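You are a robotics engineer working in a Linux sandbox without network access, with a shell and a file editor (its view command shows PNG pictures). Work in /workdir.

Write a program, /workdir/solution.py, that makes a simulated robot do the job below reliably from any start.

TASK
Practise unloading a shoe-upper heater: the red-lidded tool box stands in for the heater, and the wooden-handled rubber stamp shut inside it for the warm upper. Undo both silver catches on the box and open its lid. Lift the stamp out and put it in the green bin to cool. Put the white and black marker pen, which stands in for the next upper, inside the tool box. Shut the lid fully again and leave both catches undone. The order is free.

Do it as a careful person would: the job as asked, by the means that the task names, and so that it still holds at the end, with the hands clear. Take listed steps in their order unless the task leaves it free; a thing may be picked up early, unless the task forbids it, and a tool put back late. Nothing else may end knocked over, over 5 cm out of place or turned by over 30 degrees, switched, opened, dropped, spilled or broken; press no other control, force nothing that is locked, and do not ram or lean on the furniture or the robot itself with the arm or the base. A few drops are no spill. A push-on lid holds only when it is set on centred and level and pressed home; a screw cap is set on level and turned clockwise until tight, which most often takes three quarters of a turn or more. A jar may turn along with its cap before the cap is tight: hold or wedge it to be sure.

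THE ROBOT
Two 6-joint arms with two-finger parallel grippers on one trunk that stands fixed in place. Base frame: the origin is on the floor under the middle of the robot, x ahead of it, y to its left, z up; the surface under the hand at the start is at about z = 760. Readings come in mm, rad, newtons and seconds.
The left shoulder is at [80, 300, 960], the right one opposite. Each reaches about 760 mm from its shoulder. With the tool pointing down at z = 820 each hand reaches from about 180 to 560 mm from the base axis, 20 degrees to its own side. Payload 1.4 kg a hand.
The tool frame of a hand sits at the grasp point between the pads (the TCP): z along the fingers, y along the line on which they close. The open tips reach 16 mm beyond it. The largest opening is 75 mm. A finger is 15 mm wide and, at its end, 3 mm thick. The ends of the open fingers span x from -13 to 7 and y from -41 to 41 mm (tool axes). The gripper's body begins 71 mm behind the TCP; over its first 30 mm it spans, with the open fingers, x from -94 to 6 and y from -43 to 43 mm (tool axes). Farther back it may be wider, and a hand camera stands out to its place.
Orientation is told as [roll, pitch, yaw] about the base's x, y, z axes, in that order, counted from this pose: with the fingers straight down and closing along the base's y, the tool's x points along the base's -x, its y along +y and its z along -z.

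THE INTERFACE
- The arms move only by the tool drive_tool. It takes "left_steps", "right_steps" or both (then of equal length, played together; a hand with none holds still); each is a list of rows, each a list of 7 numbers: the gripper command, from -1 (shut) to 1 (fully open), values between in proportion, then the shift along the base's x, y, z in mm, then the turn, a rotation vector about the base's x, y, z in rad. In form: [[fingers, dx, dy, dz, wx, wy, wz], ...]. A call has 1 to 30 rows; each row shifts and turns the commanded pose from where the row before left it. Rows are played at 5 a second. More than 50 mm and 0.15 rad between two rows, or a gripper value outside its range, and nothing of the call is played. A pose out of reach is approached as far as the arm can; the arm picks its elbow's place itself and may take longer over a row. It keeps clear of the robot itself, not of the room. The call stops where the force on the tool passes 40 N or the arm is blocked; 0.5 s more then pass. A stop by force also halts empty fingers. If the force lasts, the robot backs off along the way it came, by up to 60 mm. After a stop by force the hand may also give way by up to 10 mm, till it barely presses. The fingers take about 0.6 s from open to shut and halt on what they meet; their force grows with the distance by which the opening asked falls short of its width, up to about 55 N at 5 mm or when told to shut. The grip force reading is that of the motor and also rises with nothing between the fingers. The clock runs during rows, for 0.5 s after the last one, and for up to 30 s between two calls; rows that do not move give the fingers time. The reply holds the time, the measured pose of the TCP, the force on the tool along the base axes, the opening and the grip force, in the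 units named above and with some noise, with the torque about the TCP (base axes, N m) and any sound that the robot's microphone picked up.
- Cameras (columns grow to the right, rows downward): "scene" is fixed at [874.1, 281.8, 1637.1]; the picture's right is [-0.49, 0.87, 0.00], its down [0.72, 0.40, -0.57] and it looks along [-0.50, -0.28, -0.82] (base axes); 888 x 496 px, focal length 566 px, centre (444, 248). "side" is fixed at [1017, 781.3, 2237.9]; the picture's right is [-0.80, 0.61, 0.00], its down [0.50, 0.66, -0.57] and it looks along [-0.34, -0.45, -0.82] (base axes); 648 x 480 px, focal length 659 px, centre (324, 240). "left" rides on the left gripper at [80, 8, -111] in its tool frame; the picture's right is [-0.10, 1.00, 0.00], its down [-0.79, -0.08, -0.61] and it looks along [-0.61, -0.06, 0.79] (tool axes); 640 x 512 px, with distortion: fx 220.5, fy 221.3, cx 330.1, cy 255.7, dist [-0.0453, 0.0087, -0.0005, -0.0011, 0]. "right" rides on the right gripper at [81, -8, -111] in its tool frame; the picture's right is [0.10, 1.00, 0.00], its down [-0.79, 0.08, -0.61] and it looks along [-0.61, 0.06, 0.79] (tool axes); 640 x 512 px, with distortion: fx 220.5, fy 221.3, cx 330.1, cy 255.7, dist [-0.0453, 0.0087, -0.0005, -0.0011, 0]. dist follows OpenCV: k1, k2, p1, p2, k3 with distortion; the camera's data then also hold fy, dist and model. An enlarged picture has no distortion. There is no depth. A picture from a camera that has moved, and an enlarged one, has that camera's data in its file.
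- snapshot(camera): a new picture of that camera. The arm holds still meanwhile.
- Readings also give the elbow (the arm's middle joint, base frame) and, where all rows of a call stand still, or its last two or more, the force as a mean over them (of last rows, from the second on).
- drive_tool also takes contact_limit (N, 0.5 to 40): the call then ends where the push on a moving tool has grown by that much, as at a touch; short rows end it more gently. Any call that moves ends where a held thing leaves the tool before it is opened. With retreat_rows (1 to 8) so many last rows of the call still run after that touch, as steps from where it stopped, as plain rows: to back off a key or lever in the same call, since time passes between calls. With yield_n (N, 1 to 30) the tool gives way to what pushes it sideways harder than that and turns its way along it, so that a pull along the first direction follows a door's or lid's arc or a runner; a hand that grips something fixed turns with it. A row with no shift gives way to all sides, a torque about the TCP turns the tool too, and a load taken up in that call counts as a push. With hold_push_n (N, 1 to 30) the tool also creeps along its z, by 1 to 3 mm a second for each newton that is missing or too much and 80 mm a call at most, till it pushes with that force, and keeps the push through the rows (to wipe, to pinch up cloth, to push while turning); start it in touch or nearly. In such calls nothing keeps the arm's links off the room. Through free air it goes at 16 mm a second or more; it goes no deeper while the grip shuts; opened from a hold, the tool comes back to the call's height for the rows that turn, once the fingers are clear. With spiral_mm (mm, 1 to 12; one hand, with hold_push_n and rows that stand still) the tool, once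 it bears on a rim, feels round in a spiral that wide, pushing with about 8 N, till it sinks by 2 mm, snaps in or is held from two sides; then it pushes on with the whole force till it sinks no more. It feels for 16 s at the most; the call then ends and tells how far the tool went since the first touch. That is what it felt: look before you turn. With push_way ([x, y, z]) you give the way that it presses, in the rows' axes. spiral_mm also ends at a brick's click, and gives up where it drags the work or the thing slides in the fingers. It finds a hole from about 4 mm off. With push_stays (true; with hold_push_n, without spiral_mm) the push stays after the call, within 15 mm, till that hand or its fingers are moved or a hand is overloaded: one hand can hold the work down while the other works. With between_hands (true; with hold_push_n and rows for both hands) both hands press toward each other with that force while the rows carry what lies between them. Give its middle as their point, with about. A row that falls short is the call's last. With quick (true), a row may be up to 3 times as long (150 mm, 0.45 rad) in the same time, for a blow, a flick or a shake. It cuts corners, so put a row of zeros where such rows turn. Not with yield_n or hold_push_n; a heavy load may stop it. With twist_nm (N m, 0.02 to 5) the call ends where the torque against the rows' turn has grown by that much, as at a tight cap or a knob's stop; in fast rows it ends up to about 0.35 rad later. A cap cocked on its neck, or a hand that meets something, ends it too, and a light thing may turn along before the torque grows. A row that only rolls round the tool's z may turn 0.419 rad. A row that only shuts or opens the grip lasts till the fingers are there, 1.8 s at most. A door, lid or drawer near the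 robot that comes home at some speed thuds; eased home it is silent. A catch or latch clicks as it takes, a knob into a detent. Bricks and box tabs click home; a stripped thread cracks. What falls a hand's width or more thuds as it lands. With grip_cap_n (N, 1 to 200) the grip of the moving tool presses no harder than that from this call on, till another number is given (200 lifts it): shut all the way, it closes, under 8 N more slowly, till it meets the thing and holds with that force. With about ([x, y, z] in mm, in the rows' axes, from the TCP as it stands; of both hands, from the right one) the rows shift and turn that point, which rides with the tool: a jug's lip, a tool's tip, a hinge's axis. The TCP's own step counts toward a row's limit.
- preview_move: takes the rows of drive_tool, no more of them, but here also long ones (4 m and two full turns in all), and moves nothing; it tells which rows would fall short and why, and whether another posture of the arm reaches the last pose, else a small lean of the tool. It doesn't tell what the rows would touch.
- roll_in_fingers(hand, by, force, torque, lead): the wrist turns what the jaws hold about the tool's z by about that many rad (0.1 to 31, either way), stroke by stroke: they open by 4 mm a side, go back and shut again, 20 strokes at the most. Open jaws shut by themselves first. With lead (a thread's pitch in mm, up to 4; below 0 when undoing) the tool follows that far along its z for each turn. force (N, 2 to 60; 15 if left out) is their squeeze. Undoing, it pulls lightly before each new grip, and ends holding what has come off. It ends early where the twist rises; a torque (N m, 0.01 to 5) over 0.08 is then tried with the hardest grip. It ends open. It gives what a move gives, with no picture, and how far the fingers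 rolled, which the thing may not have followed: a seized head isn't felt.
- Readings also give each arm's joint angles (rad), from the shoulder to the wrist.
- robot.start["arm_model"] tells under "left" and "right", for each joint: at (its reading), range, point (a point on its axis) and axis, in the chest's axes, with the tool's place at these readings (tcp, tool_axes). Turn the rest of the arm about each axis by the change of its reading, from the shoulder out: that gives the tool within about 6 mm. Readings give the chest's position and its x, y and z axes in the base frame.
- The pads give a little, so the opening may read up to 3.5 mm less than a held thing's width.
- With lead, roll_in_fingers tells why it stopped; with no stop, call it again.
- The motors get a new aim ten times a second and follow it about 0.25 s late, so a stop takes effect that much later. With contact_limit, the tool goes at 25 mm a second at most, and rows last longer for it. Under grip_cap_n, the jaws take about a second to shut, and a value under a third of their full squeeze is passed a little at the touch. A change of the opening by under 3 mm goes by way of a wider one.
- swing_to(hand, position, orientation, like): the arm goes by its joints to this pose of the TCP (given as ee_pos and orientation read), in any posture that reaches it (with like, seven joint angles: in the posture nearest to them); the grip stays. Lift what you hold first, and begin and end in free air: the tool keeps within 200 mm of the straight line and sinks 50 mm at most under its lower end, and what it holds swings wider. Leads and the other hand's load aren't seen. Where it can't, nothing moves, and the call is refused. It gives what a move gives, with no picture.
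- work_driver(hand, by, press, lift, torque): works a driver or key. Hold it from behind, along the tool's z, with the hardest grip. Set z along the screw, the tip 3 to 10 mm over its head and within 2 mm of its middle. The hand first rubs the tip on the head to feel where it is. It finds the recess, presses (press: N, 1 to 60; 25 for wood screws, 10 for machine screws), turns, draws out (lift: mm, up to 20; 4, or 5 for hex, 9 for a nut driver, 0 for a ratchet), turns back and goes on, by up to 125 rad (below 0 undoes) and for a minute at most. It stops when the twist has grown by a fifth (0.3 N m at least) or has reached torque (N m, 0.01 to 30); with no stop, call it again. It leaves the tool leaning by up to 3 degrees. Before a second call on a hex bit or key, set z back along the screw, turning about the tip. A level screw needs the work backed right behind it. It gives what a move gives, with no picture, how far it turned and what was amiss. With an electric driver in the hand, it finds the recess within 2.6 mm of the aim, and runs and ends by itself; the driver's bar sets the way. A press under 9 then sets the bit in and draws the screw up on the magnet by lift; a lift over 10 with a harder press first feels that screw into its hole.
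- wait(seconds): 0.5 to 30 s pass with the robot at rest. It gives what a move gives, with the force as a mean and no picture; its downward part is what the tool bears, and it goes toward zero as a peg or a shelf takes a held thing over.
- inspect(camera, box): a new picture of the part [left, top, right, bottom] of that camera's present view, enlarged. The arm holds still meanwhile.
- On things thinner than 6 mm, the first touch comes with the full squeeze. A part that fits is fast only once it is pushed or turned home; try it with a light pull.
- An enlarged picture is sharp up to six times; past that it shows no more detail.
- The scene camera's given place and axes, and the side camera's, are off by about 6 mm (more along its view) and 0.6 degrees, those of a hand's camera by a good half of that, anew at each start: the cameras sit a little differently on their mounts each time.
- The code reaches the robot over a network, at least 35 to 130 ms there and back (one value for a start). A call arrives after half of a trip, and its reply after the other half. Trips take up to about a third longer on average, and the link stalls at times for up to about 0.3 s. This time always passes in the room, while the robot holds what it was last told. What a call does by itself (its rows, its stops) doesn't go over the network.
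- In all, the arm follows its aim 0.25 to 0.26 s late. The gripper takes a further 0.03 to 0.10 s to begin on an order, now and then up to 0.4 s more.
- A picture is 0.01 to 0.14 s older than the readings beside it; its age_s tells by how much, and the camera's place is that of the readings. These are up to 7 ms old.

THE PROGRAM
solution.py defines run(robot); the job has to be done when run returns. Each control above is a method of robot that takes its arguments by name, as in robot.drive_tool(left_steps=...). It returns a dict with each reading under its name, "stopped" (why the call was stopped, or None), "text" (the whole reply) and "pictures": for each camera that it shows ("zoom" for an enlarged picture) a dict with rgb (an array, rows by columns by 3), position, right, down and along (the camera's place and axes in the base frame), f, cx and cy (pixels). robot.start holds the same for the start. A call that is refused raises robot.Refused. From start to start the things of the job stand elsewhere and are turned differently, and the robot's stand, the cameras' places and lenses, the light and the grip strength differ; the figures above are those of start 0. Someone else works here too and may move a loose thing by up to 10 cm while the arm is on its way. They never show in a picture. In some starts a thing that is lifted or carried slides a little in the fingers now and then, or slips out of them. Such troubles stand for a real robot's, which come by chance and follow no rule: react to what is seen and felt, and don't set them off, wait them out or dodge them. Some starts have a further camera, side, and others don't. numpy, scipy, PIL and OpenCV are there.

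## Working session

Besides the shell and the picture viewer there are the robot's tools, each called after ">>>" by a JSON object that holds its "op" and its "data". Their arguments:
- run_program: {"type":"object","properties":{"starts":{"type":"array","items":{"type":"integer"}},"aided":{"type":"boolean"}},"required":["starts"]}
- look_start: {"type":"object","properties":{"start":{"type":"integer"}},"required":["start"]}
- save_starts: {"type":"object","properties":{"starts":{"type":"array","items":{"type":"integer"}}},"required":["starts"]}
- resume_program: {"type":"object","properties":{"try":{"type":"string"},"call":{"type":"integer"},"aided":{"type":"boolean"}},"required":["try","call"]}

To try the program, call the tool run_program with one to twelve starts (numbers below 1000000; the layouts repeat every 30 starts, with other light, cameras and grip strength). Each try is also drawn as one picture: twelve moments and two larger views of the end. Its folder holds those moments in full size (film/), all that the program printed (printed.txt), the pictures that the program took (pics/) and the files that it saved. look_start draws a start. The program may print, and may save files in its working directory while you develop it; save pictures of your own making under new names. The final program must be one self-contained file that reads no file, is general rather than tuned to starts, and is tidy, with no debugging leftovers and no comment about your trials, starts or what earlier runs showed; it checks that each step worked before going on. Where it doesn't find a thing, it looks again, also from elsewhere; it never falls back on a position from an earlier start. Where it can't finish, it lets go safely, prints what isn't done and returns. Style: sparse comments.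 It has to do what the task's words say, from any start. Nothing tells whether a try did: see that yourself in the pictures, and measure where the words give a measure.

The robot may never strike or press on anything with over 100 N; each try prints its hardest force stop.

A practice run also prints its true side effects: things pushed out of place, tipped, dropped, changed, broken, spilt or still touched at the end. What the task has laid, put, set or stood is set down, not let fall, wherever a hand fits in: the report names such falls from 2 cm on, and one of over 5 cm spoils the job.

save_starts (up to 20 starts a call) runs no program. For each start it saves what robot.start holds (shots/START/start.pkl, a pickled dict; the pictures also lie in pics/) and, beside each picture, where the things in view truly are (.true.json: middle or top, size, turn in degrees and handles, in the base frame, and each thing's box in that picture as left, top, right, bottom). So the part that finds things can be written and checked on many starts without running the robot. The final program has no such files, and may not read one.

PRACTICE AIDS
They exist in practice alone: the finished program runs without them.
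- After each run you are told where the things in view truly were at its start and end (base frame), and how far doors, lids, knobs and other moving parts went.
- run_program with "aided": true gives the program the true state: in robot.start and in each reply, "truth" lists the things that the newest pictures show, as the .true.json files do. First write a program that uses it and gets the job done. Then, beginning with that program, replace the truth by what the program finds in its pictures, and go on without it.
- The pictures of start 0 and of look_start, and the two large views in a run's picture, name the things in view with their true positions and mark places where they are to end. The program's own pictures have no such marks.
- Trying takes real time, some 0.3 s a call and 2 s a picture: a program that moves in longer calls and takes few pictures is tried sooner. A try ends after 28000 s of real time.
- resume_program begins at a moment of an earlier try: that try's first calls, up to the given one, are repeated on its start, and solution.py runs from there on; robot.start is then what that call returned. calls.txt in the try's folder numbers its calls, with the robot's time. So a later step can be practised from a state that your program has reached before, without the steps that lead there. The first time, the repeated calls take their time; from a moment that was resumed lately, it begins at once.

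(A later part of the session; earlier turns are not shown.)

```bash
cd /workdir && cat src/things.py src/plan.py src/coll.py
```

```text
def against_flanks(channel, cell, operation):
    """A channel over what is left of it once narrow light or dark stripes are wiped out."""
    disc = cv2.getStructuringElement(cv2.MORPH_ELLIPSE, (int(18 / cell) * 2 + 1,) * 2)
    return (channel + 8) / (cv2.morphologyEx(channel, operation, disc) + 8)


def pen_white(rgb, cell, on_bench):
    pale = ramp(np.ptp(rgb, axis=-1) / (rgb.max(-1) + 1), 0.36, 0.2)
    return pale * ramp(against_flanks(rgb[..., 2], cell, cv2.MORPH_OPEN), 1.3, 1.9) * ramp(rgb.max(-1), 70, 100)


def pen_black(rgb, cell, on_bench):
    return np.maximum(ramp(against_flanks(rgb[..., 0], cell, cv2.MORPH_CLOSE), 0.85, 0.55), 0.5 * ~on_bench)


def stamp_wood(rgb, cell, on_bench):
    wood = woodness(rgb)
    hue = (rgb[..., 1] - rgb[..., 2]) / np.maximum(rgb[..., 0] - rgb[..., 2], 1)
    bench = on_bench & (wood > 0.9)
    usual = np.median(hue[bench]) if bench.mean() > 0.2 else 0.66
    return wood * np.where(on_bench, ramp(usual - hue, 0.06, 0.14), 1)


def bin_green(rgb, cell, on_bench):
    r, g, b = np.moveaxis(rgb, -1, 0)
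    return ramp((g - r) / (g + 12), -0.03, 0.06) * ramp((g - b) / (g + 12), 0.1, 0.2)


def cuboid(low, high):
    return np.array(grid(*zip(low, high)), float).T


def turned_part(profile, axis):
    a = np.arange(12) * np.pi / 6
    return np.roll(np.vstack([np.c_[np.full(12, at), r * np.cos(a), r * np.sin(a)] for at, r in profile]), axis, 1)


def grid(*values):
    return [a.ravel() for a in np.meshgrid(*values, indexing="ij")]


class Shape:
    """parts: convex pieces by colour; rests: the poses in which it can lie; balls: its bulk; widths: in a sound grip."""

    def __init__(self, name, size, parts, rests, balls=(), widths=None):
        self.name, self.size, self.parts, self.rests = name, size, parts, rests
        self.balls, self.widths = np.array(balls, float), widths


PEN = Shape(
    "marker pen", 70,
    {pen_white: [turned_part([(-60, 8.3), (21, 8.3)], 0)], pen_black: [turned_part([(24, 9), (66, 9)], 0)]},
    [pose(p=[0, 0, 9])], [[x, 0, 0, 9] for x in range(-60, 61, 15)], (11, 22))
STAMP = Shape(
    "stamp", 50,
    {stamp_wood: [cuboid([-30, -15.5, -35], [30, 15.5, -17]), turned_part([(-17, 8), (0, 6.5)], 2),
                  turned_part([(0, 6.5), (17, 14), (24, 15), (32, 12.5), (38.5, 4)], 2)]},
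    [pose(p=[0, 0, 39]), pose(turn([np.pi / 2, 0, 0]), [0, 0, 16]), pose(turn([0, 1.95, 0]), [0, 0, 23])],
    [[x, y, -29, 10] for x in (-22, 0, 22) for y in (-7, 7)] + [[0, 0, -5, 9], [0, 0, 23, 16]], (8, 40))
BIN = Shape(
    "green bin", 100,
    {bin_green: [cuboid([-48, -70, -35], [48, 68, -3]), cuboid([-54, 66, -10], [54, 74, 35]),
                 cuboid([-54, -72, -10], [-47, 74, 35]), cuboid([47, -72, -10], [54, 74, 35])]},
    [pose(p=[0, 0, 35])])
BIN_HALF, BIN_HEIGHT, FLOOR = np.array([55.0, 75.0]), 70.0, 4.0


def first_hit(blocks, eye, rays):
    """How far each ray runs before it meets a block."""
    nearest = np.full(rays.shape[:-1], np.inf)
    for into, half in blocks:
        start, way = apply(into, eye), rays @ into[:3, :3].T + 1e-9
        t0, t1 = (-half - start) / way, (half - start) / way
        enter, leave = np.minimum(t0, t1).max(-1), np.maximum(t0, t1).min(-1)
        nearest = np.where((enter < leave) & (enter > 0), np.minimum(nearest, enter), nearest)
    return nearest


def evidence_for(shape, view, points, cell, blocks):
    """For each colour of a shape, from -1 to 1, whether a grid of points shows it; 0 where they are hidden."""
    pixels = view.project(points)
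    hit = first_hit(blocks, view.eye, unit(points - view.eye))
    shown = view.shows(pixels, 1) & (hit > np.linalg.norm(points - view.eye, axis=-1))
    on_bench = ndimage.binary_dilation(np.isinf(hit), iterations=int(6 / cell))
    rgb = view.sample(pixels)
    return [np.float32((2 * colour(rgb, cell, on_bench) - 1) * shown) for colour in shape.parts], shown


def silhouette(pieces, size):
    mask = np.zeros((size, size), np.uint8)
    for pixels in pieces:
        cv2.fillConvexPoly(mask, cv2.convexHull(np.int32((pixels + size // 2) * 16)), 1, cv2.LINE_8, 4)
    return mask


def fringe(mask, cell):
    away = cv2.distanceTransform(1 - mask, cv2.DIST_L2, 3) * cell
    return (away > 3.5) & (away < 14)


class Patch:
    """The part of a view round a point, straightened and to scale."""

    def __init__(self, shape, view, point, blocks):
        self.shape, self.cell, self.size = shape, shape.size / 55, 181
        self.into = inverse(pose(axes(point - view.eye, view.T[:3, 1]), view.eye))
        distance = np.linalg.norm(point - view.eye)
        self.focal = distance / self.cell
        u, v = np.meshgrid(*[np.arange(self.size) - self.size // 2] * 2)
        rays = unit(np.stack([u, v, np.full(u.shape, self.focal)], -1)) @ self.into[:3, :3]
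        depth = np.minimum(distance, (TABLE_Z + 10 - view.eye[2]) / np.minimum(rays[..., 2:], -1e-3))
        self.evidence, self.shown = evidence_for(shape, view, view.eye + rays * depth, self.cell, blocks)
        self.weight = min(1.0, 300 / distance)

    def masks(self, T):
        local = [[apply(self.into @ T, piece) for piece in pieces] for pieces in self.shape.parts.values()]
        return [silhouette([p[:, :2] / p[:, 2:] * self.focal for p in pieces], self.size) for pieces in local]

    def score(self, T):
        return self.weight * sum(cv2.mean(e, mask)[0] * cv2.countNonZero(mask) for e, mask in zip(self.evidence, self.masks(T)))

    def tally(self, T):
        """For each colour: the area that shows it as expected, the area that shows or spills over, the whole area."""
        return self.weight * np.array([
            [(e[mask > 0] >= 0).sum() - (~self.shown[mask > 0]).sum(),
             self.shown[mask > 0].sum() + (e[fringe(mask, self.cell)] > 0).sum(), mask.sum()]
            for e, mask in zip(self.evidence, self.masks(T))])


def resting(place, rest):
    return pose(turn([0, 0, place[2]]), [place[0], place[1], TABLE_Z]) @ rest


def likely_places(shape, views, blocks, middle, reach):
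    """Peaks of the match between the views, laid flat on the bench, and the shape from above."""
    cell = shape.size / 20
    x, y = np.meshgrid(*[np.arange(m - reach - shape.size, m + reach + shape.size, cell) for m in middle[:2]])
    points = np.stack([x, y, np.full(x.shape, TABLE_Z + min(rest[2, 3] for rest in shape.rests))], -1)
    evidence = sum(np.array(evidence_for(shape, view, points, cell, blocks)[0]).clip(0) for view in views)
    yaws, scores = np.radians(np.arange(0, 360, 10)), []
    for yaw in yaws:
        T = resting([0, 0, yaw], shape.rests[0])
        masks = [silhouette([apply(T, piece)[:, :2] / cell for piece in pieces], 53) for pieces in shape.parts.values()]
        scores.append(sum(cv2.filter2D(e, -1, np.float32(mask - 0.6 * fringe(mask, cell))) for e, mask in zip(evidence, masks)))
    best = np.max(scores, 0) * (np.hypot(x - middle[0], y - middle[1]) < reach)
    peaks = np.argwhere((best == ndimage.maximum_filter(best, 25)) & (best > 0.3 * best.max()) & (best > 0))
    peaks = sorted(map(tuple, peaks), key=lambda peak: -best[peak])[:5]
    return [np.array([x[peak], y[peak], yaws[np.argmax([score[peak] for score in scores])]]) for peak in peaks]


def climb(score, place, steps, size):
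    best = score(place)
    ways = np.array([[1, 0, 0], [0, 1, 0], [0.7, 0.7, 0], [0.7, -0.7, 0], [0, 0, 1.5 / size]])
    for step in steps:
        for _ in range(8):
            tries = place + step * np.vstack([ways, -ways])
            scores = [score(p) for p in tries]
            if max(scores) <= best:
                break
            best, place = max(scores), tries[np.argmax(scores)]
    return best, place


def find(shape, views, blocks, middle, reach):
    """The pose of a thing at rest within reach of a point, or None."""
    best = (0.0, None)
    for guess in likely_places(shape, views, blocks, middle, reach):
        floor = FLOOR * (distance_to(blocks, np.r_[guess[:2], TABLE_Z + 2]) < 0) * UP
        patches = [Patch(shape, view, resting(guess, shape.rests[-1])[:3, 3] + floor, blocks) for view in views]
        fits = []
        for rest in shape.rests:
            def score(place):
                T = shifted(resting(place, rest), floor)
                return sum(patch.score(T) for patch in patches)

            yaws = [0.0] if len(shape.parts) > 1 else np.arange(8) * np.pi / 4
            _, place = max((climb(score, guess + [0, 0, yaw], (9, 4), shape.size) for yaw in yaws), key=lambda fit: fit[0])
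            value, place = climb(score, place, (2, 0.7), shape.size)
            fits.append((value * (1.0 if rest is shape.rests[0] else 0.93), shifted(resting(place, rest), floor)))
        value, T = max(fits, key=lambda fit: fit[0])
        right, shown, whole = sum(patch.tally(T) for patch in patches).T
        match, share = ((right + 0.03 * whole) / (shown + 0.06 * whole)).min(), right.sum() / whole.sum()
        note(f"   {shape.name} {T[:3, 3]} match {match:.2f} share {share:.2f}", [int(fit[0]) for fit in fits], level=2)
        if match > 0.5 and share > 0.15 and match * share ** 0.3 > best[0]:
            best = (match * share ** 0.3, T)
    return best[1]
TRUNK = [block(pose(), [-70, -450, 700], [185, 450, 872]), block(pose(), [-90, -40, 700], [0, 40, 1900])]
BENCH = block(pose(), [-2000, -2000, 0], [2000, 2000, TABLE_Z])
LOW_CLUTTER = 16.0
REST = np.array([-0.15, -0.15, 1.55, 1.25, np.pi / 2, 0.0])
DETOURS = np.random.default_rng(1).uniform([-0.4, -0.5, 0.7, -0.9, 1.0, -1.6], [1.0, 0.9, 2.3, 1.4, 2.1, 1.6], (500, 6))
JOINT_COST = np.array([1.0, 1.0, 0.8, 0.6, 0.5, 0.25])


def tub(T, half, wall, floor, height):
    (x, y), w = half, wall
    return [block(T, [-x, -y, 0], [x, y, floor]),
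            block(T, [-x, -y, 0], [x, w - y, height]), block(T, [-x, y - w, 0], [x, y, height]),
            block(T, [-x, -y, 0], [w - x, y, height]), block(T, [x - w, -y, 0], [x, y, height])]


def box_blocks(box, angle):
    lid = box @ lid_pose(angle)
    return tub(box, BOX_HALF, 10, 4, RIM_Z) + [
        block(lid, [*-BOX_HALF, RIM_Z], [*BOX_HALF, LID_TOP]),
        block(lid, [-86, -13, LID_TOP], [86, 13, 212]),
        block(lid, [-36, -115, 126], [36, -104, 134]),
        *[block(box, [x - 17, -152, 84], [x + 17, -104, 144]) for x in CATCH_X]]


class Space:
    """The room that one arm has among solid blocks and the other arm."""

    def __init__(self, rig, hand, blocks, mate_joints):
        self.rig, self.hand, self.blocks = rig, hand, blocks + TRUNK + [BENCH]
        self.opening, self.load = rig.opening(hand), bulk_of(rig.held[hand])
        centres, radii = arm_balls(other(hand), mate_joints, FULL_OPENING)
        fingers = apply(tool_pose(other(hand), mate_joints), [-10, 0, -25])
        self.mate = np.vstack([np.c_[centres, radii + 25][radii > 20], [*fingers, 105]])

    def gaps(self, q):
        """The room left by the fingers with their load, and by the rest of the arm."""
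        centres, radii = arm_balls(self.hand, q, self.opening, self.load)
        gap = distance_to(self.blocks, centres)
        for *centre, radius in self.mate:
            gap = np.minimum(gap, np.linalg.norm(centres - centre, axis=-1) - radius)
        near = FINGERS + (0 if self.load is None else len(self.load))
        gap[..., near:] = np.minimum(gap[..., near:], centres[..., near:, 2] - TABLE_Z - LOW_CLUTTER)
        return (gap - radii)[..., :near].min(-1), (gap - radii)[..., near:].min(-1)

    def gap(self, q):
        return np.minimum(*self.gaps(q))

    def passes(self, a, b, margin):
        q = np.linspace(a, b, int(np.abs((b - a) * JOINT_COST).sum() / 0.05) + 3)
        gap = self.gap(q)
        gone = np.r_[0, np.cumsum(np.linalg.norm(np.diff(tool_pose(self.hand, q)[:, :3, 3], axis=0), axis=1))]
        needed = np.minimum(gap[0] + 0.12 * gone, gap[-1] + 0.12 * (gone[-1] - gone)) - 4
        return (gap >= np.minimum(needed, margin)).all()

    def route(self, start, goal, margin=35):
        """The shortest clear way through a fixed cloud of postures, checked lazily."""
        if self.passes(start, goal, margin):
            return [goal]
        ends = tool_pose(self.hand, np.array([start, goal]))[:, None]
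        ways = np.array([up * UP - back * ends[..., :3, 2] for up in (0, 50, 120) for back in (0, 50, 120)][1:])
        near, slack = joints_for(self.hand, shifted(ends, ways).reshape(-1, 4, 4))
        nodes = np.vstack([start, goal, near[slack > 0.03], DETOURS[self.gap(DETOURS) > margin + 15]])
        cost = np.linalg.norm((nodes[:, None] - nodes) * JOINT_COST, axis=-1) + 0.15
        cleared = set()
        for _ in range(400):
            before = csgraph.dijkstra(cost, indices=1, return_predecessors=True)[1]
            way = [0]
            while way[-1] != 1 and before[way[-1]] >= 0:
                way.append(before[way[-1]])
            for leg in set(zip(way, way[1:])) - cleared:
                if self.passes(nodes[leg[0]], nodes[leg[1]], margin):
                    cleared.add(leg)
                else:
                    cost[leg] = cost[leg[::-1]] = 0
            if way[-1] == 1 and cleared.issuperset(zip(way, way[1:])):
                return list(nodes[way[1:]])
        raise Trouble(f"the {self.hand} arm has no clear way")

    def go(self, goal):
        way = [self.rig.joints(self.hand)]
        way += self.route(way[0], goal)
        q = np.vstack([joints_between(self.hand, a, b, 30) for a, b in zip(way, way[1:])])
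        self.rig.track(self.hand, tool_pose(self.hand, q))

    def rate(self, moves, cost, finger_room=-np.inf, arm_room=12):
        """The cost of each series of tool poses, raised where reach or room is short; only the cheapest are finite."""
        q, slack = joints_for(self.hand, moves)
        slack = slack.min(-1)
        cost = np.where(slack > 0.06, cost + 4 * np.maximum(0.25 - slack, 0), np.inf)
        order, batch = np.argsort(cost)[:np.isfinite(cost).sum()], 1200 // moves.shape[1]
        total = np.full(len(cost), np.inf)
        for picks in (order[k:k + batch] for k in range(0, len(order), batch)):
            if cost[picks[0]] > total.min() + 1:
                break
            fingers, arm = (gap.min(-1) for gap in self.gaps(q[picks]))
            tight = np.maximum(arm_room + 20 - arm, 0) / 15 + np.maximum(finger_room + 8 - fingers, 0) / 8
            total[picks] = np.where((fingers > finger_room) & (arm > arm_room), cost[picks] + tight, np.inf)
        return total
FINGER_BALLS = np.array([
    [3, 1.5, 12, 4], [2, 2, 2, 5], [-8, 2, 0, 5], [1, 3, -12, 6], [-11, 3, -12, 6], [-23, 3, -14, 6],
    [-2, 7, -28, 9], [-20, 7, -28, 9], [-38, 7, -30, 9], [-5, 12, -48, 12], [-30, 12, -50, 12],
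    [-55, 12, -50, 12], [-80, 12, -61, 12], [-5, 14, -62, 12]], float)
HAND_BALLS = np.array(
    [[x, y, -76, 14] for x in (-82, -57, -32, -7) for y in (-32, 0, 32)]
    + [[-44, 0, z, 32] for z in (-105, -135, -166)] + [[-85, 0, -105, 17]]
    + [[x, 0, -119, 10] for x in (5, 25, 45, 65)] + [[88, 0, -120, 22]], float)
WRIST_BALLS = np.array([[-40, 0, 0, 35], [-62, 0, 0, 38], [-45, 0, -40, 34], [0, 0, -74, 44]], float)
FOREARM_BALLS = np.array([[0, 0, 0, 48], [-45, 0, 45, 42], [-38, 0, 90, 36], [-28, 0, 130, 34],
                          [-19, 0, 170, 34], [-9, 0, 210, 36]], float)
UPPER_BALLS = np.array([[0, 0, z, 38] for z in (110, 160, 210)], float)
FINGERS = 2 * len(FINGER_BALLS)


def tool_balls(opening, load=None):
    finger = FINGER_BALLS + [0, opening / 2, 0, 0]
    return np.vstack([finger, finger * [1, -1, 1, 1]] + ([] if load is None else [load]) + [HAND_BALLS])


def arm_balls(hand, q, opening, load=None):
    """Centres and radii of balls that cover the arm: fingers first, then what they hold."""
    parts = list(zip(arm_frames(hand, q)[::-1], (tool_balls(opening, load), WRIST_BALLS, FOREARM_BALLS, UPPER_BALLS)))
    centres = [balls[:, :3] @ np.swapaxes(T[..., :3, :3], -1, -2) + T[..., None, :3, 3] for T, balls in parts]
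    return np.concatenate(centres, -2), np.concatenate([balls[:, 3] for _, balls in parts])


def block(T, low, high):
    low, high = np.array(low, float), np.array(high, float)
    return inverse(T @ pose(p=(low + high) / 2)), (high - low) / 2


def distance_to(blocks, points):
    flat = points.reshape(-1, 3)
    nearest = np.full(len(flat), np.inf)
    for into, half in blocks:
        x, y, z = np.abs(into[:3, :3] @ flat.T + into[:3, 3:]) - half[:, None]
        outside = np.sqrt(np.maximum(x, 0) ** 2 + np.maximum(y, 0) ** 2 + np.maximum(z, 0) ** 2)
        nearest = np.minimum(nearest, outside + np.minimum(np.maximum(np.maximum(x, y), z), 0))
    return nearest.reshape(points.shape[:-1])


def hide_arm(view, centres, radii):
    """Marks in a view what an arm covers."""
    local = apply(inverse(view.T), centres)
    pixels = view.pixels_of(local)
    sizes = radii * view.focal[0] / np.maximum(local[:, 2], 1) + 4
    ahead = local[:, 2] > radii + 35
    for (u, v), size in zip(pixels[ahead], sizes[ahead]):
        cv2.circle(view.hidden, (int(u), int(v)), int(size), 1.0, -1)
    for finger in np.split(np.arange(FINGERS), 2):
        if ahead[finger].all():
            cv2.fillConvexPoly(view.hidden, cv2.convexHull(np.int32(pixels[finger])), 1.0)
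```

```bash
cd /workdir && cat src/kin.py src/cam.py src/boxmodel.py src/belief.py
```

```text
from collections import namedtuple
from itertools import product

import cv2
import numpy as np
from scipy import ndimage
from scipy.sparse import csgraph
from scipy.spatial.transform import Rotation

SIDE = {"left": 1.0, "right": -1.0}
UPPER_ARM, FOREARM, FOREARM_BEND, WRIST_LINK = 264.0, 252.2, 0.2402, 74.0
WRIST_IN_TOOL = np.array([-44.0, 0.0, -166.3])
JOINT_LOW = np.array([-2.583, -1.536, 0.035, -1.536, 0.035, -2.059])
JOINT_HIGH = np.array([3.019, 2.059, 3.054, 1.536, 3.107, 2.059])
UP = np.array([0.0, 0.0, 1.0])


def unit(v):
    v = np.asarray(v, float)
    return v / np.maximum(np.linalg.norm(v, axis=-1, keepdims=True), 1e-9)


def turn(rotvec):
    return Rotation.from_rotvec(rotvec).as_matrix()


def turn_of(R):
    return Rotation.from_matrix(R).as_rotvec()


def pose(R=np.eye(3), p=np.zeros(3)):
    R, p = np.asarray(R, float), np.asarray(p, float)
    T = np.zeros(np.broadcast_shapes(R.shape[:-2], p.shape[:-1]) + (4, 4))
    T[..., :3, :3], T[..., :3, 3], T[..., 3, 3] = R, p, 1
    return T


def inverse(T):
    R = np.swapaxes(T[..., :3, :3], -1, -2)
    return pose(R, -(R @ T[..., :3, 3:])[..., 0])


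def apply(T, points):
    return np.asarray(points, float) @ T[:3, :3].T + T[:3, 3]


def shifted(T, by):
    return pose(T[..., :3, :3], T[..., :3, 3] + by)


def axes(z, y):
    """Tool axes with the fingers along z, closing as nearly as possible along y."""
    z = unit(z)
    x = unit(np.cross(y, z))
    return np.stack(np.broadcast_arrays(x, np.cross(z, x), z), -1)


def arm_root(hand):
    return np.array([60.0, 300.0 * SIDE[hand], 960.0])


def arm_frames(hand, q):
    """Poses of the upper arm, forearm, wrist link and tool, each with z along the link."""
    q = np.asarray(q, float)
    s = SIDE[hand]
    az = -s * q[..., 0]
    zero = np.zeros_like(az)
    out = np.stack([np.cos(az), np.sin(az), zero], -1)
    across = np.stack([-np.sin(az), np.cos(az), zero], -1)

    def link(angle):
        sin, cos = np.sin(angle)[..., None], np.cos(angle)[..., None]
        return np.stack([cos * out - sin * UP, across, sin * out + cos * UP], -1)

    upper = link(q[..., 1])
    fore = link(q[..., 1] + q[..., 2] - FOREARM_BEND)
    wrist = link(q[..., 1] + q[..., 2] + q[..., 3])
    shoulder = arm_root(hand) + 20 * out
    elbow = shoulder + UPPER_ARM * upper[..., 2]
    centre = elbow + FOREARM * fore[..., 2] + WRIST_LINK * wrist[..., 2]
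    yaw, roll = (s * (q[..., 4] - np.pi / 2))[..., None], (-s * q[..., 5])[..., None]
    z = np.cos(yaw) * wrist[..., 2] + np.sin(yaw) * across
    y0 = np.cos(yaw) * across - np.sin(yaw) * wrist[..., 2]
    x = np.cos(roll) * wrist[..., 0] + np.sin(roll) * y0
    tool = np.stack([x, np.cross(z, x), z], -1)
    return (pose(upper, shoulder), pose(fore, elbow), pose(wrist, centre),
            pose(tool, centre - tool @ WRIST_IN_TOOL))


def tool_pose(hand, q):
    return arm_frames(hand, q)[3]


def joints_for(hand, T):
    """Elbow-up joint angles for tool poses, and how far (rad) they keep from any limit."""
    s = SIDE[hand]
    R = T[..., :3, :3]
    centre = T[..., :3, 3] + R @ WRIST_IN_TOOL - arm_root(hand)
    az = np.arctan2(centre[..., 1], centre[..., 0])
    zero = np.zeros_like(az)
    out = np.stack([np.cos(az), np.sin(az), zero], -1)
    across = np.stack([-np.sin(az), np.cos(az), zero], -1)
    z = R[..., 2]
    pitch = np.arctan2((z * out).sum(-1), z[..., 2])
    pitch = np.where(pitch < -1.0, pitch + 2 * np.pi, pitch)
    yaw = np.arcsin(np.clip((z * across).sum(-1), -1, 1))
    x0 = np.cos(pitch)[..., None] * out - np.sin(pitch)[..., None] * UP
    roll = np.arctan2((R[..., 0] * np.cross(z, x0)).sum(-1), (R[..., 0] * x0).sum(-1))
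    radius = np.hypot(centre[..., 0], centre[..., 1])
    r = radius - 20 - WRIST_LINK * np.sin(pitch)
    h = centre[..., 2] - WRIST_LINK * np.cos(pitch)
    cos = (r * r + h * h - UPPER_ARM ** 2 - FOREARM ** 2) / (2 * UPPER_ARM * FOREARM)
    bend = np.arccos(np.clip(cos, -1, 1))
    lift = np.arctan2(r, h) - np.arctan2(FOREARM * np.sin(bend), UPPER_ARM + FOREARM * np.cos(bend))
    elbow = bend + FOREARM_BEND
    q = np.stack([-s * az, lift, elbow, pitch - lift - elbow, np.pi / 2 + s * yaw, -s * roll], -1)
    slack = np.minimum(q - JOINT_LOW, JOINT_HIGH - q).min(-1)
    slack = np.minimum(slack, np.where(cos > 1, -0.25 - (cos - 1), bend - 0.25))
    return q, np.minimum(slack, (radius - 60) / 200)
class View:
    """A picture with its lens and the camera's pose T."""

    def __init__(self, picture):
        self.rgb = np.ascontiguousarray(np.asarray(picture["rgb"])[..., :3])
        self.soft = cv2.GaussianBlur(self.rgb.astype(np.float32), (0, 0), 0.8)
        self.hidden = np.zeros(self.rgb.shape[:2], np.float32)
        self.size = np.array(self.rgb.shape[1::-1])
        self.focal = np.array([picture["f"], picture.get("fy", picture["f"])], float)
        self.centre = np.array([picture["cx"], picture["cy"]], float) - 0.5
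        self.dist = np.array(picture.get("dist", np.zeros(5)), float)
        R = np.stack([picture[k] for k in ("right", "down", "along")], 1)
        self.T = pose(turn(turn_of(R)), picture["position"])

    @property
    def eye(self):
        return self.T[:3, 3]

    def pixels_of(self, local):
        depth = np.maximum(local[..., 2], 1e-3)
        x, y = local[..., 0] / depth, local[..., 1] / depth
        shrink = np.minimum(1, 3.0 / np.maximum(np.hypot(x, y), 1e-9))
        x, y = x * shrink, y * shrink
        k1, k2, p1, p2 = self.dist[:4]
        rr = x * x + y * y
        gain = 1 + k1 * rr + k2 * rr * rr
        bent = np.stack([x * gain + 2 * p1 * x * y + p2 * (rr + 2 * x * x),
                         y * gain + 2 * p2 * x * y + p1 * (rr + 2 * y * y)], -1)
        return bent * self.focal + self.centre

    def project(self, points):
        return self.pixels_of((np.asarray(points, float) - self.eye) @ self.T[:3, :3])

    def shows(self, pixels, border=0):
        inside = ((pixels >= border) & (pixels <= self.size - 1 - border)).all(-1)
        return inside & (self.sample(pixels, self.hidden) < 0.5)

    def rays(self, pixels):
        flat = ((np.asarray(pixels, float) - self.centre) / self.focal).reshape(-1, 1, 2)
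        xy = cv2.undistortPoints(flat, np.eye(3), self.dist)[:, 0]
        return unit(np.c_[xy, np.ones(len(xy))]) @ self.T[:3, :3].T

    def on_plane(self, pixels, z):
        rays = self.rays(pixels)
        return self.eye + rays * ((z - self.eye[2]) / np.minimum(rays[:, 2:], -1e-3))

    def sample(self, pixels, image=None):
        image = self.soft if image is None else image
        where = [pixels[..., 1], pixels[..., 0]]
        if image.ndim == 2:
            return ndimage.map_coordinates(image, where, order=1, mode="nearest")
        return np.stack([self.sample(pixels, image[..., c]) for c in range(image.shape[2])], -1)


def ramp(x, low, high):
    return np.clip((x - low) / (high - low), 0, 1)


def redness(rgb):
    r, g, b = np.moveaxis(rgb, -1, 0)
    return ramp((r - g - 0.7 * np.maximum(g - b, 0)) / (r + 12), 0.10, 0.22)


def woodness(rgb):
    r, g, b = np.moveaxis(rgb, -1, 0)
    return ramp((np.minimum(r, g) - b) / (r + 12), 0.06, 0.2) * (1 - redness(rgb)) * (1 - greenness(rgb))


def greenness(rgb):
    r, g, b = np.moveaxis(rgb, -1, 0)
    return ramp((g - np.maximum(r, b)) / (g + 12), 0.10, 0.2)


def darkness(rgb):
    top = rgb.max(-1)
    return ramp(top, 125, 85) * ramp((top - rgb.min(-1)) / (top + 12), 0.36, 0.22)
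# The tool box's frame: on the bench under its middle, x to its right, y to its hinge.
TABLE_Z = 760.0
BOX_HALF = np.array([200.0, 104.0])
RIM_Z, LID_TOP = 123.3, 180.0
HINGE = np.array([0.0, 106.0, 124.0])
LID_OPEN = np.radians(105)
CATCH_X = (-112.0, 112.0)
CATCH_PIVOT = np.array([0.0, -106.0, 99.0])
LID_EDGE, BODY_EDGE, PAD_EDGE, HAND_EDGE = range(4)
EDGE_WEIGHT = np.array([1.0, 0.4, 1.0, 1.0])


def hinged(pivot, angle):
    R = turn([angle, 0, 0])
    return pose(R, pivot - R @ pivot)


def lid_pose(angle):
    return hinged(HINGE, -angle)


def rounded_outline(half, radius, counts, z):
    arcs = []
    for k, corner in enumerate([(1, 1), (-1, 1), (-1, -1), (1, -1)]):
        a = (k + np.linspace(0, 1, 6)) * np.pi / 2
        arcs.append(np.c_[np.cos(a), np.sin(a)] * radius + (np.asarray(half) - radius) * corner)
    ring = np.vstack([np.vstack([arcs[k], np.linspace(arcs[k][-1], arcs[(k + 1) % 4][0], counts[k % 2])[1:-1]])
                      for k in range(4)])
    return np.c_[ring, np.full(len(ring), z)]


def shell(profile):
    return np.array([rounded_outline(BOX_HALF - inset, max(15.4 - inset, 2), (40, 20), z) for inset, z in profile])


LID_SHELL = shell([(2.3 * t, RIM_Z + t * (LID_TOP - 14 - RIM_Z)) for t in np.arange(6) / 6]
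                  + [(16.3 - 14 * np.cos(a), LID_TOP - 14 + 14 * np.sin(a)) for a in np.linspace(0, np.pi / 2, 6)])
BODY_SHELL = shell([(8.1 * (1 - t), RIM_Z * t - 1) for t in np.linspace(0, 1, 13)])
LID_PADS = [rounded_outline([41.1, 65.5], 8, (7, 11), 178.9) + [x, 0, 0] for x in (-139.8, 139.8)]


def outline_of(mesh, eye, underside):
    """Segments along which the visible side of a shell ends."""
    ahead = np.roll(mesh, -1, 1)
    normal = np.cross(ahead[:-1] - mesh[:-1], mesh[1:] - mesh[:-1])
    seen = (normal * (eye - mesh[:-1])).sum(-1) > 0
    n = mesh.shape[1]
    capped = np.vstack([np.full(n, underside and eye[2] < mesh[0, 0, 2]), seen, np.full(n, eye[2] > mesh[-1, 0, 2])])
    i, j = np.nonzero(capped[1:] != capped[:-1])
    flip = capped[i + 1, j][:, None]
    a, b = np.where(flip, mesh[i, j], ahead[i, j]), np.where(flip, ahead[i, j], mesh[i, j])
    i, j = np.nonzero(seen != np.roll(seen, 1, 1))
    flip = seen[i, j][:, None]
    return (np.vstack([a, np.where(flip, mesh[i + 1, j], mesh[i, j])]),
            np.vstack([b, np.where(flip, mesh[i, j], mesh[i + 1, j])]))


def crosses(eye, points, low, high, beyond=1.0):
    """Whether the lines of sight to points pass through an upright block."""
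    way = points - eye
    way = np.where(np.abs(way) < 1e-6, 1e-6, way)
    t0, t1 = (np.asarray(low) - eye) / way, (np.asarray(high) - eye) / way
    enter, leave = np.minimum(t0, t1).max(-1), np.maximum(t0, t1).min(-1)
    return (enter < leave) & (leave > 0) & (enter < beyond)


def box_edges(eye, angle):
    """The box's edges that show from eye, as segments with the inside on their left."""
    L = lid_pose(angle)
    lid_eye = apply(inverse(L), eye)
    handle = [-90, -15, 180], [90, 15, 215]
    a, b = outline_of(LID_SHELL, lid_eye, angle > 0.05)
    keep = ~crosses(lid_eye, a, *handle, 9) & ~crosses(lid_eye, a, [-45, -116, 121], [45, -104.5, 137], 9)
    parts = [(apply(L, a[keep]), apply(L, b[keep]), LID_EDGE)]
    if lid_eye[2] > LID_TOP + 40:
        for pad in LID_PADS:
            keep = ~crosses(lid_eye, pad, *handle)
            parts.append((apply(L, pad[keep]), apply(L, np.roll(pad, -1, 0)[keep]), PAD_EDGE))
    a, b = outline_of(BODY_SHELL, eye, False)
    keep = ~crosses(lid_eye, apply(inverse(L), (a + b) / 2), [-203, -107, 121], [203, 107, 180])
    parts.append((a[keep], b[keep], BODY_EDGE))
    a, b = (np.vstack([part[k] for part in parts]) for k in (0, 1))
    kind = np.concatenate([np.full(len(part[0]), part[2]) for part in parts])
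    middle = (a + b) / 2
    keep = (np.linalg.norm(b - a, axis=1) > 5) & ~crosses(eye, middle, [-186, -90, 3], [186, 90, 100])
    keep &= ~crosses(eye, middle, [-193, -101, 100], [193, 101, 121], 0.95)
    for x in CATCH_X:
        keep &= ~crosses(eye, middle, [x - 25, -132, 90], [x + 25, -104.5, 148], 9)
        for y in (-101, 101):
            keep &= ~crosses(eye, middle, [1.3 * x - 25, y - 7, -3], [1.3 * x + 25, y + 7, 110], 1.05)
    return a[keep], b[keep], kind[keep]


def match_edges(view, a, b, kind, reach):
    """Searches across segments, given in the camera's frame, for the edge that each should show."""
    middle = view.pixels_of((a + b) / 2)
    along = unit(view.pixels_of(b) - view.pixels_of(a))
    outward = np.c_[-along[:, 1], along[:, 0]]
    steps = np.arange(-reach - 4, reach + 5)
    line = middle[:, None] + steps[:, None] * outward[:, None]
    rgb = sum(view.sample(line + k * along[:, None]) for k in (-1.5, 0, 1.5)) / 3
    inner, outer = (rgb[:, :-8] + rgb[:, 1:-7]) / 2, (rgb[:, 8:] + rgb[:, 7:-1]) / 2
    fits = np.choose(kind[:, None], [
        redness(inner) * (1 - redness(outer)),
        darkness(inner) * woodness(outer),
        redness(outer) * ramp(outer[..., 0] - inner[..., 0], 5, 15) * ramp(inner[..., 0] / (outer[..., 0] + 1), 0.55, 0.7),
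        ramp(outer.max(-1) / (inner.max(-1) + 8), 1.0, 1.5) * ramp(np.ptp(inner, axis=-1), 45, 25)])
    slope = np.linalg.norm(rgb[:, 2:] - rgb[:, :-2], axis=-1)
    score = fits * slope[:, 3:-3] ** 0.5 * view.shows(line[:, 4:-4], 4) * np.exp(-(steps[4:-4] / reach) ** 2 / 2)
    score *= (slope[:, 3:-3] >= slope[:, 2:-4]) & (slope[:, 3:-3] >= slope[:, 4:-2])
    rows, best = np.arange(len(a)), score.argmax(1)
    left, peak, right = (slope[rows, best + k] for k in (2, 3, 4))
    offset = steps[best + 4] + np.clip((right - left) / np.maximum(4 * peak - 2 * left - 2 * right, 1e-3), -0.5, 0.5)
    shown = view.shows(middle, 4) & (a[:, 2] > 20) & (b[:, 2] > 20)
    found = shown & (fits[rows, best] > 0.35) & (score[rows, best] > 0.6)
    return middle + offset[:, None] * outward, outward, found, shown


def nudge(x):
    return pose(turn(x[3:6]), x[:3])


def nudge_of(T):
    return np.r_[T[:3, 3], turn_of(T[:3, :3])]


def slopes(function, x, step=1e-4):
    value = function(x)
    return value, np.stack([(function(x + e) - value) / step for e in np.eye(len(x)) * step], 1)


def fit_edges(view, edges, placed, prior, first_reach):
    """Robust fit of parameters x, zero-mean with covariance prior, to the edges in a picture.

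    edges(x) gives the model's segments, placed(x, points, kind) their place in the camera's frame.
    Returns x, its information matrix, the number of edges that fit and their share of those in view.
    """
    stiffness = np.linalg.inv(prior)
    x = np.zeros(len(prior))
    for reach in [r for r in (60, 45, 30, 20, 12, 8, 5, 4, 3) if r <= first_reach]:
        a, b, kind = edges(x)
        pixels, outward, found, shown = match_edges(view, placed(x, a, kind), placed(x, b, kind), kind, reach)
        if found.sum() < 10:
            return x, 0 * prior, 0, 0.0
        middle, kind, pixels, outward = (a + b)[found] / 2, kind[found], pixels[found], outward[found]
        for k in range(4):
            miss, J = slopes(lambda x: ((view.pixels_of(placed(x, middle, kind)) - pixels) * outward).sum(1), x)
            scale = max(reach / (2 + 1.5 * k), 0.7)
            weight = EDGE_WEIGHT[kind] / (1 + (miss / scale) ** 2) ** 2 / (4 * scale ** 2)
            information = J.T @ (J * weight[:, None])
            x = x - np.linalg.solve(information + stiffness, J.T @ (weight * miss) + stiffness @ x)
    good = int((np.abs(miss) < 1.5).sum())
    return x, information, good, good / shown.sum()
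CAMERA_MOUNT = {"left": nudge([80.4, 7.7, -110.9, -0.4965, -0.5473, 1.602]),
                "right": nudge([80.7, -7.8, -110.4, -0.534, -0.4838, 1.4155])}
# The open left gripper's outline as its own camera sees it, in the tool frame; the right is its mirror image.
GRIPPER_OUTLINE = [
    [[6.6, -62.4, -60.6], [6.1, -62.9, -53.4], [7.4, -45.0, -15.4], [6.3, -43.6, -4.9], [6.8, -40.2, 12.5]],
    [[5.7, -40.9, 15.5], [5.8, -37.8, 15.8]],
    [[3.5, -37.6, 15.6], [-6.4, -37.3, 13.9], [-47.9, -37.4, -45.2]],
    [[-38.8, 37.4, -34.8], [-5.8, 36.9, 12.6], [4.6, 37.3, 14.5]],
    [[5.9, 37.9, 15.8], [5.3, 40.8, 15.6]],
    [[6.8, 40.1, 11.9], [6.4, 43.4, -5.3], [7.9, 44.4, -15.1], [6.8, 59.9, -49.4], [6.4, 60.6, -69.3]],
    [[-0.3, -19.0, -70.5], [0.0, 0.5, -70.7]],
    [[0.4, 5.4, -59.7], [0.3, 26.4, -59.7]],
    [[-36.7, -27.7, -101.9], [-36.7, -27.7, -92.2]],
    [[-36.8, 27.4, -93.1], [-36.8, 27.4, -102.4]]]


def gripper_edges(hand):
    pieces = [np.linspace(p, q, int(np.clip(np.linalg.norm(np.subtract(q, p)) / 3, 2, 8)) + 1)
              for line in GRIPPER_OUTLINE for p, q in zip(line, line[1:])]
    a, b = np.vstack([p[1:] for p in pieces]), np.vstack([p[:-1] for p in pieces])
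    if hand == "right":
        a, b = b * [1, -1, 1], a * [1, -1, 1]
    return a, b, np.full(len(a), HAND_EDGE)


class Belief:
    """Kalman filter over the box's place, its lid's angle and the errors of arms and cameras."""

    PLAY = np.array([1.8, 1.8, 1.8, 0.005, 0.005, 0.005])

    def __init__(self):
        spreads = {"box": [15, 15, 0.06], "lid": [0.002]}
        for camera in ("scene", "side"):
            spreads[camera] = [4, 4, 7, 0.007, 0.007, 0.007]
        for hand in SIDE:
            spreads[hand, "joints"] = np.radians([0.8, 0.9, 0.9, 2.2, 1.8, 3.5])
            spreads[hand, "root"] = [3, 3, 2]
            spreads[hand, "mount"] = [2.5, 2.5, 4.5, 0.004, 0.004, 0.004]
            spreads[hand, "play"] = self.PLAY
        ends = np.cumsum([len(s) for s in spreads.values()])
        self.part = {key: slice(end - len(s), end) for (key, s), end in zip(spreads.items(), ends)}
        self.x = np.zeros(ends[-1])
        self.P = np.diag(np.concatenate(list(spreads.values())) ** 2.0)
        self.seen_at = {hand: np.zeros(6) for hand in SIDE}

    def box_at(self, x):
        bx, by, yaw = x[self.part["box"]]
        return pose(turn([0, 0, yaw]), [bx, by, TABLE_Z])

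    @property
    def box(self):
        return self.box_at(self.x)

    @property
    def lid(self):
        return self.x[self.part["lid"]][0]

    def reset(self, key, value, spread):
        part = self.part[key]
        self.x[part] = value
        self.P[part, :] = self.P[:, part] = 0
        self.loosen(key, spread)

    def loosen(self, key, spread):
        self.P[self.part[key], self.part[key]] += np.diag(np.square(spread))

    def likeness(self, hand, q):
        return 0.9 * np.exp(-np.sum((q - self.seen_at[hand]) ** 2, axis=-1) / 0.8)

    def tool(self, hand, q, x=None, play=None):
        """Where the tool truly is when the joints read q."""
        x = self.x if x is None else x
        play = self.likeness(hand, q) if play is None else play
        T = shifted(tool_pose(hand, q + x[self.part[hand, "joints"]]), x[self.part[hand, "root"]])
        return T @ nudge(play * x[self.part[hand, "play"]])

    def reading_for(self, hand, T):
        """The joint readings at which the tool truly is at T."""
        offsets = self.x[self.part[hand, "joints"]]
        T = shifted(T, -self.x[self.part[hand, "root"]])
        play = self.likeness(hand, joints_for(hand, T)[0] - offsets) * self.x[self.part[hand, "play"]]
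        return joints_for(hand, T @ inverse(nudge(play)))[0] - offsets

    def absorb(self, G, change, information):
        S = G @ self.P @ G.T
        gain = self.P @ G.T
        self.x = self.x + gain @ np.linalg.solve(S, change)
        self.P = self.P - gain @ np.linalg.solve(information @ S + np.eye(len(S)), information) @ gain.T
        self.P = (self.P + self.P.T) / 2

    def see_gripper(self, hand, view):
        part = self.part[hand, "mount"]
        edges = gripper_edges(hand)
        change, information, _, share = fit_edges(
            view, lambda x: edges,
            lambda x, points, kind: apply(inverse(CAMERA_MOUNT[hand] @ nudge(self.x[part] + x)), points),
            self.P[part, part], 20)
        if share > 0.7:
            self.absorb(np.eye(len(self.x))[part], change, information)
        return share > 0.7

    def camera_model(self, camera, view, q):
        """The camera's pose as a function of the state."""
        if camera not in SIDE:
            given = view.T
            return lambda x: given @ nudge(x[self.part[camera]])
        part, keep = self.part[camera, "play"], self.likeness(camera, q)
        self.x[part] *= keep
        self.P[part, :] *= keep
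        self.P[:, part] *= keep
        self.loosen((camera, "play"), self.PLAY * np.sqrt(1 - keep ** 2))
        self.seen_at[camera] = q
        return lambda x: self.tool(camera, q, x, 1.0) @ CAMERA_MOUNT[camera] @ nudge(x[self.part[camera, "mount"]])

    def see_box(self, camera_at, view):
        start, lid = inverse(self.box) @ camera_at(self.x), self.lid
        _, G = slopes(lambda x: np.r_[nudge_of(inverse(self.box_at(x) @ start) @ camera_at(x)), x[self.part["lid"]]],
                      self.x)
        prior = G @ self.P @ G.T

        def placed(x, points, kind):
            points = np.where(kind[:, None] == BODY_EDGE, points, apply(lid_pose(x[6]), points))
            return apply(inverse(start @ nudge(x)), points)

        fits = [fit_edges(view, lambda x: box_edges((start @ nudge(x))[:3, 3], lid + x[6]), placed, prior, reach)
                for reach in (12, 45)]
        change, information, count, share = max(fits, key=lambda fit: fit[2])
        surprise = change @ np.linalg.solve(prior, change)
        good = count >= 25 and share >= 0.5 and (surprise < 60 or share > 0.7)
        note(f"   fit n={count} share={share:.2f} surprise={surprise:.0f} d={change[:3].round(1)} {np.degrees(change[3:]).round(1)}")
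        if good:
            self.absorb(G, change, information)
        return good


def plan_view(view, image, low, high, z, cell):
    """An image resampled on a level grid (rows along y), and where the picture shows that grid."""
    x, y = np.meshgrid(np.arange(low[0], high[0], cell), np.arange(low[1], high[1], cell))
    pixels = view.project(np.stack([x, y, np.full(x.shape, z)], -1))
    return view.sample(pixels, image), view.shows(pixels)


def find_box(views):
    """x, y and yaw of the largest lid-shaped red patch, with its front toward the robot."""
    low, high, cell = np.array([0.0, -800.0]), np.array([1200.0, 800.0]), 8.0
    evidence = 0
    for view in views:
        red, shown = plan_view(view, redness(view.soft), low, high, TABLE_Z + 160, cell)
        evidence = evidence + (2 * red - 1) * shown
    x, y = np.meshgrid(*[np.arange(-36, 37) * cell] * 2)
    best = (0.0, None)
    for yaw in np.radians(np.arange(0, 180, 2.5)):
        along, across = x * np.cos(yaw) + y * np.sin(yaw), y * np.cos(yaw) - x * np.sin(yaw)
        out = np.maximum(np.abs(along) - BOX_HALF[0], np.abs(across) - BOX_HALF[1])
        kernel = np.clip(-out / 10, -1, 1) * (out < 35)
        score = cv2.filter2D(np.float32(evidence), -1, np.float32(kernel / np.abs(kernel).sum()))
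        row, col = np.unravel_index(score.argmax(), score.shape)
        if score[row, col] > best[0]:
            place = low + cell * np.array([col, row])
            away = place @ [-np.sin(yaw), np.cos(yaw)] > 0
            best = (score[row, col], np.r_[place, yaw if away else yaw - np.pi])
    return best[1] if best[0] > 0.35 * len(views) else None
```

View /workdir/start0/pics/000_scene.png

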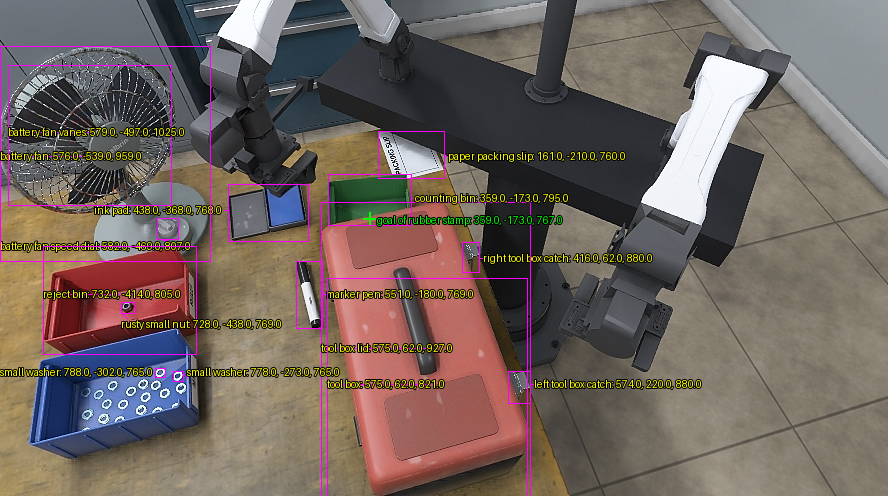

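```bash
cd /workdir && ls runs runs/021* | head -60; ./nn 21; cat tools/ed.py; cat tools/prod.py; cat tools/sheet.py
```

```text
runs:
003_start4
004_start0
005_start0
006_start0
007_start0
008_start0
008_start13
008_start19
008_start27
009_start0
010_start0
011_start0
012_start0
013_start0
014_start0
015_start0
016_start0
017_start0
018_start0
019_start0
020_start0
021_start0

runs/021_start0:
179.ckpt
bv.pkl
calls.txt
film
film.png
log.pkl
notes.txt
pics
printed.txt
solution.py
179 == checkpoint
179 stroke left [0 -90 0 0 80]
186 @ ('swing', 97, 23) tip [-1.6 153.1 325.2] depth 0 a 103.2 lag [3 -10.3] 12.5 true [575 61] -135.0 [80.0, 80.0, 96.2]
188 @ ('swing', 86, 23) tip [-0.4 113.4 331.6] depth 24 a 85.4 lag [2.5 -3.6] 11.0 true [575 61] -135.0 [80.0, 80.0, 85.0]
191 @ ('swing', 75, 23) tip [-1 74.1 328.7] depth 17 a 76.5 lag [2.2 -1.4] 10.4 true [575 61] -135.0 [80.0, 80.0, 74.3]
193 @ ('swing', 64, 23) tip [-0.1 36.9 316.5] depth 17 a 65.6 lag [1.9 -1.8] 10.6 true [575 61] -135.0 [80.0, 80.0, 63.3]
195 @ ('swing', 55, 23) tip [0.1 11.2 300.7] depth 19 a 56.9 lag [3.2 0.5] 14.2 true [574 61] -135.0 [80.0, 80.0, 55.5]
199 @ loose tip [-0.1 11.5 295.8] depth 29 a 53.7 lag [3.2 -1.4] 20.1 true [574 61] -135.0 [80.0, 80.0, 53.1]
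201 @ ('carry', 55, 25) tip [0.6 12.6 287.6] depth 40 a 50.2 lag [4 -29.7] 30.0 true [574 61] -135.0 [80.0, 80.0, 48.7]
203 @ ('carry', 52, 25) tip [1.3 4.4 273.2] depth 46 a 44.8 lag [6.6 -31.5] 40.1 true [574 61] -135.0 [80.0, 80.0, 43.4]
205 @ ('carry', 49, 25) tip [0.4 -4.7 259.2] depth 47 a 40.5 lag [6.6 -40.4] 45.9 true [574 61] -135.0 [80.0, 80.0, 39.2]
207 @ ('carry', 46, 25) tip [2 -12.2 253.3] depth 44 a 38.6 lag [7 -40.8] 50.6 true [572 62] -135.0 [80.0, 80.0, 37.1]
209 @ ('carry', 42, 25) tip [3.1 -22.2 242.3] depth 42 a 35.0 lag [7 -42.4] 54.5 true [573.4 63.3] -136.0 [80.0, 80.0, 33.7]
211 @ ('carry', 36, 25) tip [4.2 -36.5 228.7] depth 37 a 30.4 lag [6.1 -39.7] 65.5 true [567.4 65.3] -136.0 [80.0, 80.0, 29.3]
213 @ ('carry', 30, 25) tip [4.1 -46.9 218.1] depth 32 a 27.0 lag [6.7 -33.5] 74.9 true [564.7 68.5] -137.0 [80.0, 80.0, 25.9]
217 @ ('carry', 42, 30) tip [4.7 -18 261.1] depth 33 a 40.9 lag [1.3 -30.2] 60.2 true [563.7 69.5] -137.0 [80.0, 80.0, 39.6]
219 @ ('carry', 54, 30) tip [4.8 12.9 292.3] depth 34 a 52.4 lag [-0.4 -18.7] 45.8 true [561.7 70.5] -137.0 [80.0, 80.0, 50.5]
221 @ ('carry', 54, 25) tip [2.1 8.6 291.8] depth 30 a 52.3 lag [5.6 -23.8] 45.8 true [561.7 70.5] -137.0 [80.0, 80.0, 49.5]
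221 share 1 [4.0, -2.2, -2.0]
223 @ ('carry', 54, 25) tip [2.3 9 291.8] depth 30 a 52.4 lag [5.5 -37.2] 45.6 true [561.7 70.5] -137.0 [80.0, 80.0, 49.4]
223 share 1.5 [-5.0, 1.5, -3.2]
225 @ ('carry', 54, 25) tip [1.6 8.8 292.6] depth 29 a 52.7 lag [7.3 -46.9] 45.6 true [561.7 70.5] -137.0 [80.0, 80.0, 49.5]
225 share 2 [1.5, -1.1, -6.4]
227 @ ('carry', 54, 25) tip [1.6 8.7 293.7] depth 27 a 53.3 lag [9.1 -55.5] 45.7 true [561.7 70.5] -137.0 [80.0, 80.0, 49.6]
227 share 2.5 [2.5, -2.3, -6.7]
229 @ ('carry', 54, 25) tip [2 8.8 293.8] depth 27 a 53.4 lag [11.2 -64.5] 45.9 true [561.7 70.5] -137.0 [80.0, 80.0, 49.6]
229 share 3 [1.1, -0.9, -7.5]
def sub(f,a,b):
    f='/workdir/src/'+f+'.py' if '/' not in f else f
    s=open(f).read(); assert s.count(a)==1,(f,s.count(a),a); open(f,'w').write(s.replace(a,b))
from common import *
import os
def note(*a,level=1,**k): 
    if VERB[0]>=level and a: print(*a)
VERB=[0]
for m in ['cam','boxmodel','coll','belief','rig','plan','things','grasps','scene','lid','carry','job']:
    if os.path.exists(f'/workdir/src/{m}.py'): exec(compile(open(f'/workdir/src/{m}.py').read(),f'/workdir/src/{m}.py','exec'))
def calib(s):
    B,log=pickle.load(open(f'/workdir/runs/008_start{s}/log.pkl','rb'))
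    return B@pose(p=[0,-3.5,0]),log
def Q(r,h): return np.delete(r[h+'_joint angles'],2)
class Fake:
    def __init__(s,d): s.start=dict(d)
def fakejob(s):
    d,T=load(s); B=trueB(T); f=Fake(d)
    for h in SIDE: f.start[h+'_joint angles']=np.insert(REST,2,0)
    j=Scene(f); j.belief.reset('box',[*B[:2,3],np.arctan2(B[1,0],B[0,0])],[1,1,.01]); return j,d,T,B
def frame(t,z): return pose(turn([0,0,np.radians(t['yaw'])]),[*t['centre'][:2],z])
def fakescene(s):
    j,d,T,B=fakejob(s)
    j.where[PEN]=frame(T['marker pen'],769); j.where[BIN]=frame(T['counting bin'],795); j.where[STAMP]=B@pose(p=[50,0,43])
    j.bench_views=[View(d['pictures'][c]) for c in j.rig.fixed_cameras]
    return j
def off(*a): return ''
def truth(*a): return ''
def runviews(run,start=None):
    d=glob.glob(f'/workdir/runs/{int(run):03d}_*')[0]
    L=pickle.load(open(d+'/log.pkl','rb'))
    fs=sorted(f for f in glob.glob(d+'/pics/*.png') if not f.split('/')[-1].startswith('000'))
    snaps=[i for i,c in enumerate(L['calls']) if c[0] in('snapshot','inspect')]
    n0=min([int(os.path.basename(f)[:-5]) for f in glob.glob(d+'/[0-9]*.ckpt')]+[10**6])%10**6
    fs=fs[-len(snaps):]; out=[]
    for v in L['views']:
        k=[j for j,i in enumerate(snaps) if i<=v['n']-n0 and L['calls'][i][1]['camera']==v['camera']]
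        f=fs[k[-1]] if k else d+f"/pics/000_{v['camera']}.png"
        out.append(dict(v,file=f,call=L['calls'][snaps[k[-1]] if k else 0][2]))
    return out
def mkview(v):
    w=View(pic(v['file'])); w.T=v['T']
    for h in SIDE: hide_arm(w,*arm_balls(h,v['q'][h],v['op'][h],v.get('load',{}).get(h)))
    return w
def draw(im,w,shape,T,col):
    m=np.zeros(im.shape[:2],np.uint8)
    for pieces in shape.parts.values():
        m[:]=0
        for p in pieces: cv2.fillConvexPoly(m,cv2.convexHull(np.int32(w.project(apply(T,p))+.5)),1)
        cv2.drawContours(im,cv2.findContours(m,cv2.RETR_LIST,cv2.CHAIN_APPROX_NONE)[0],-1,col,1)
import sys
from common import *
run,pat=sys.argv[1],sys.argv[2]
cols=int(sys.argv[3]) if len(sys.argv)>3 else 3
w=int(sys.argv[4]) if len(sys.argv)>4 else 500
sl=eval('np.s_['+sys.argv[5]+']') if len(sys.argv)>5 else np.s_[:]
d=glob.glob(f'/workdir/runs/{int(run):03d}_*')[0]
fs=list(np.array(sorted(glob.glob(d+'/'+pat)))[sl])
ims=[]
for f in fs:
    im=np.ascontiguousarray(cv2.imread(f)[...,::-1]); cv2.putText(im,f.split('/')[-1][:-4],(5,25),0,0.8,(255,255,0),2); ims.append(im)
h=int(w*max(i.shape[0]/i.shape[1] for i in ims))
save('/workdir/v/a.png',tile(ims,cols,(w,h))); print(len(fs))
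```

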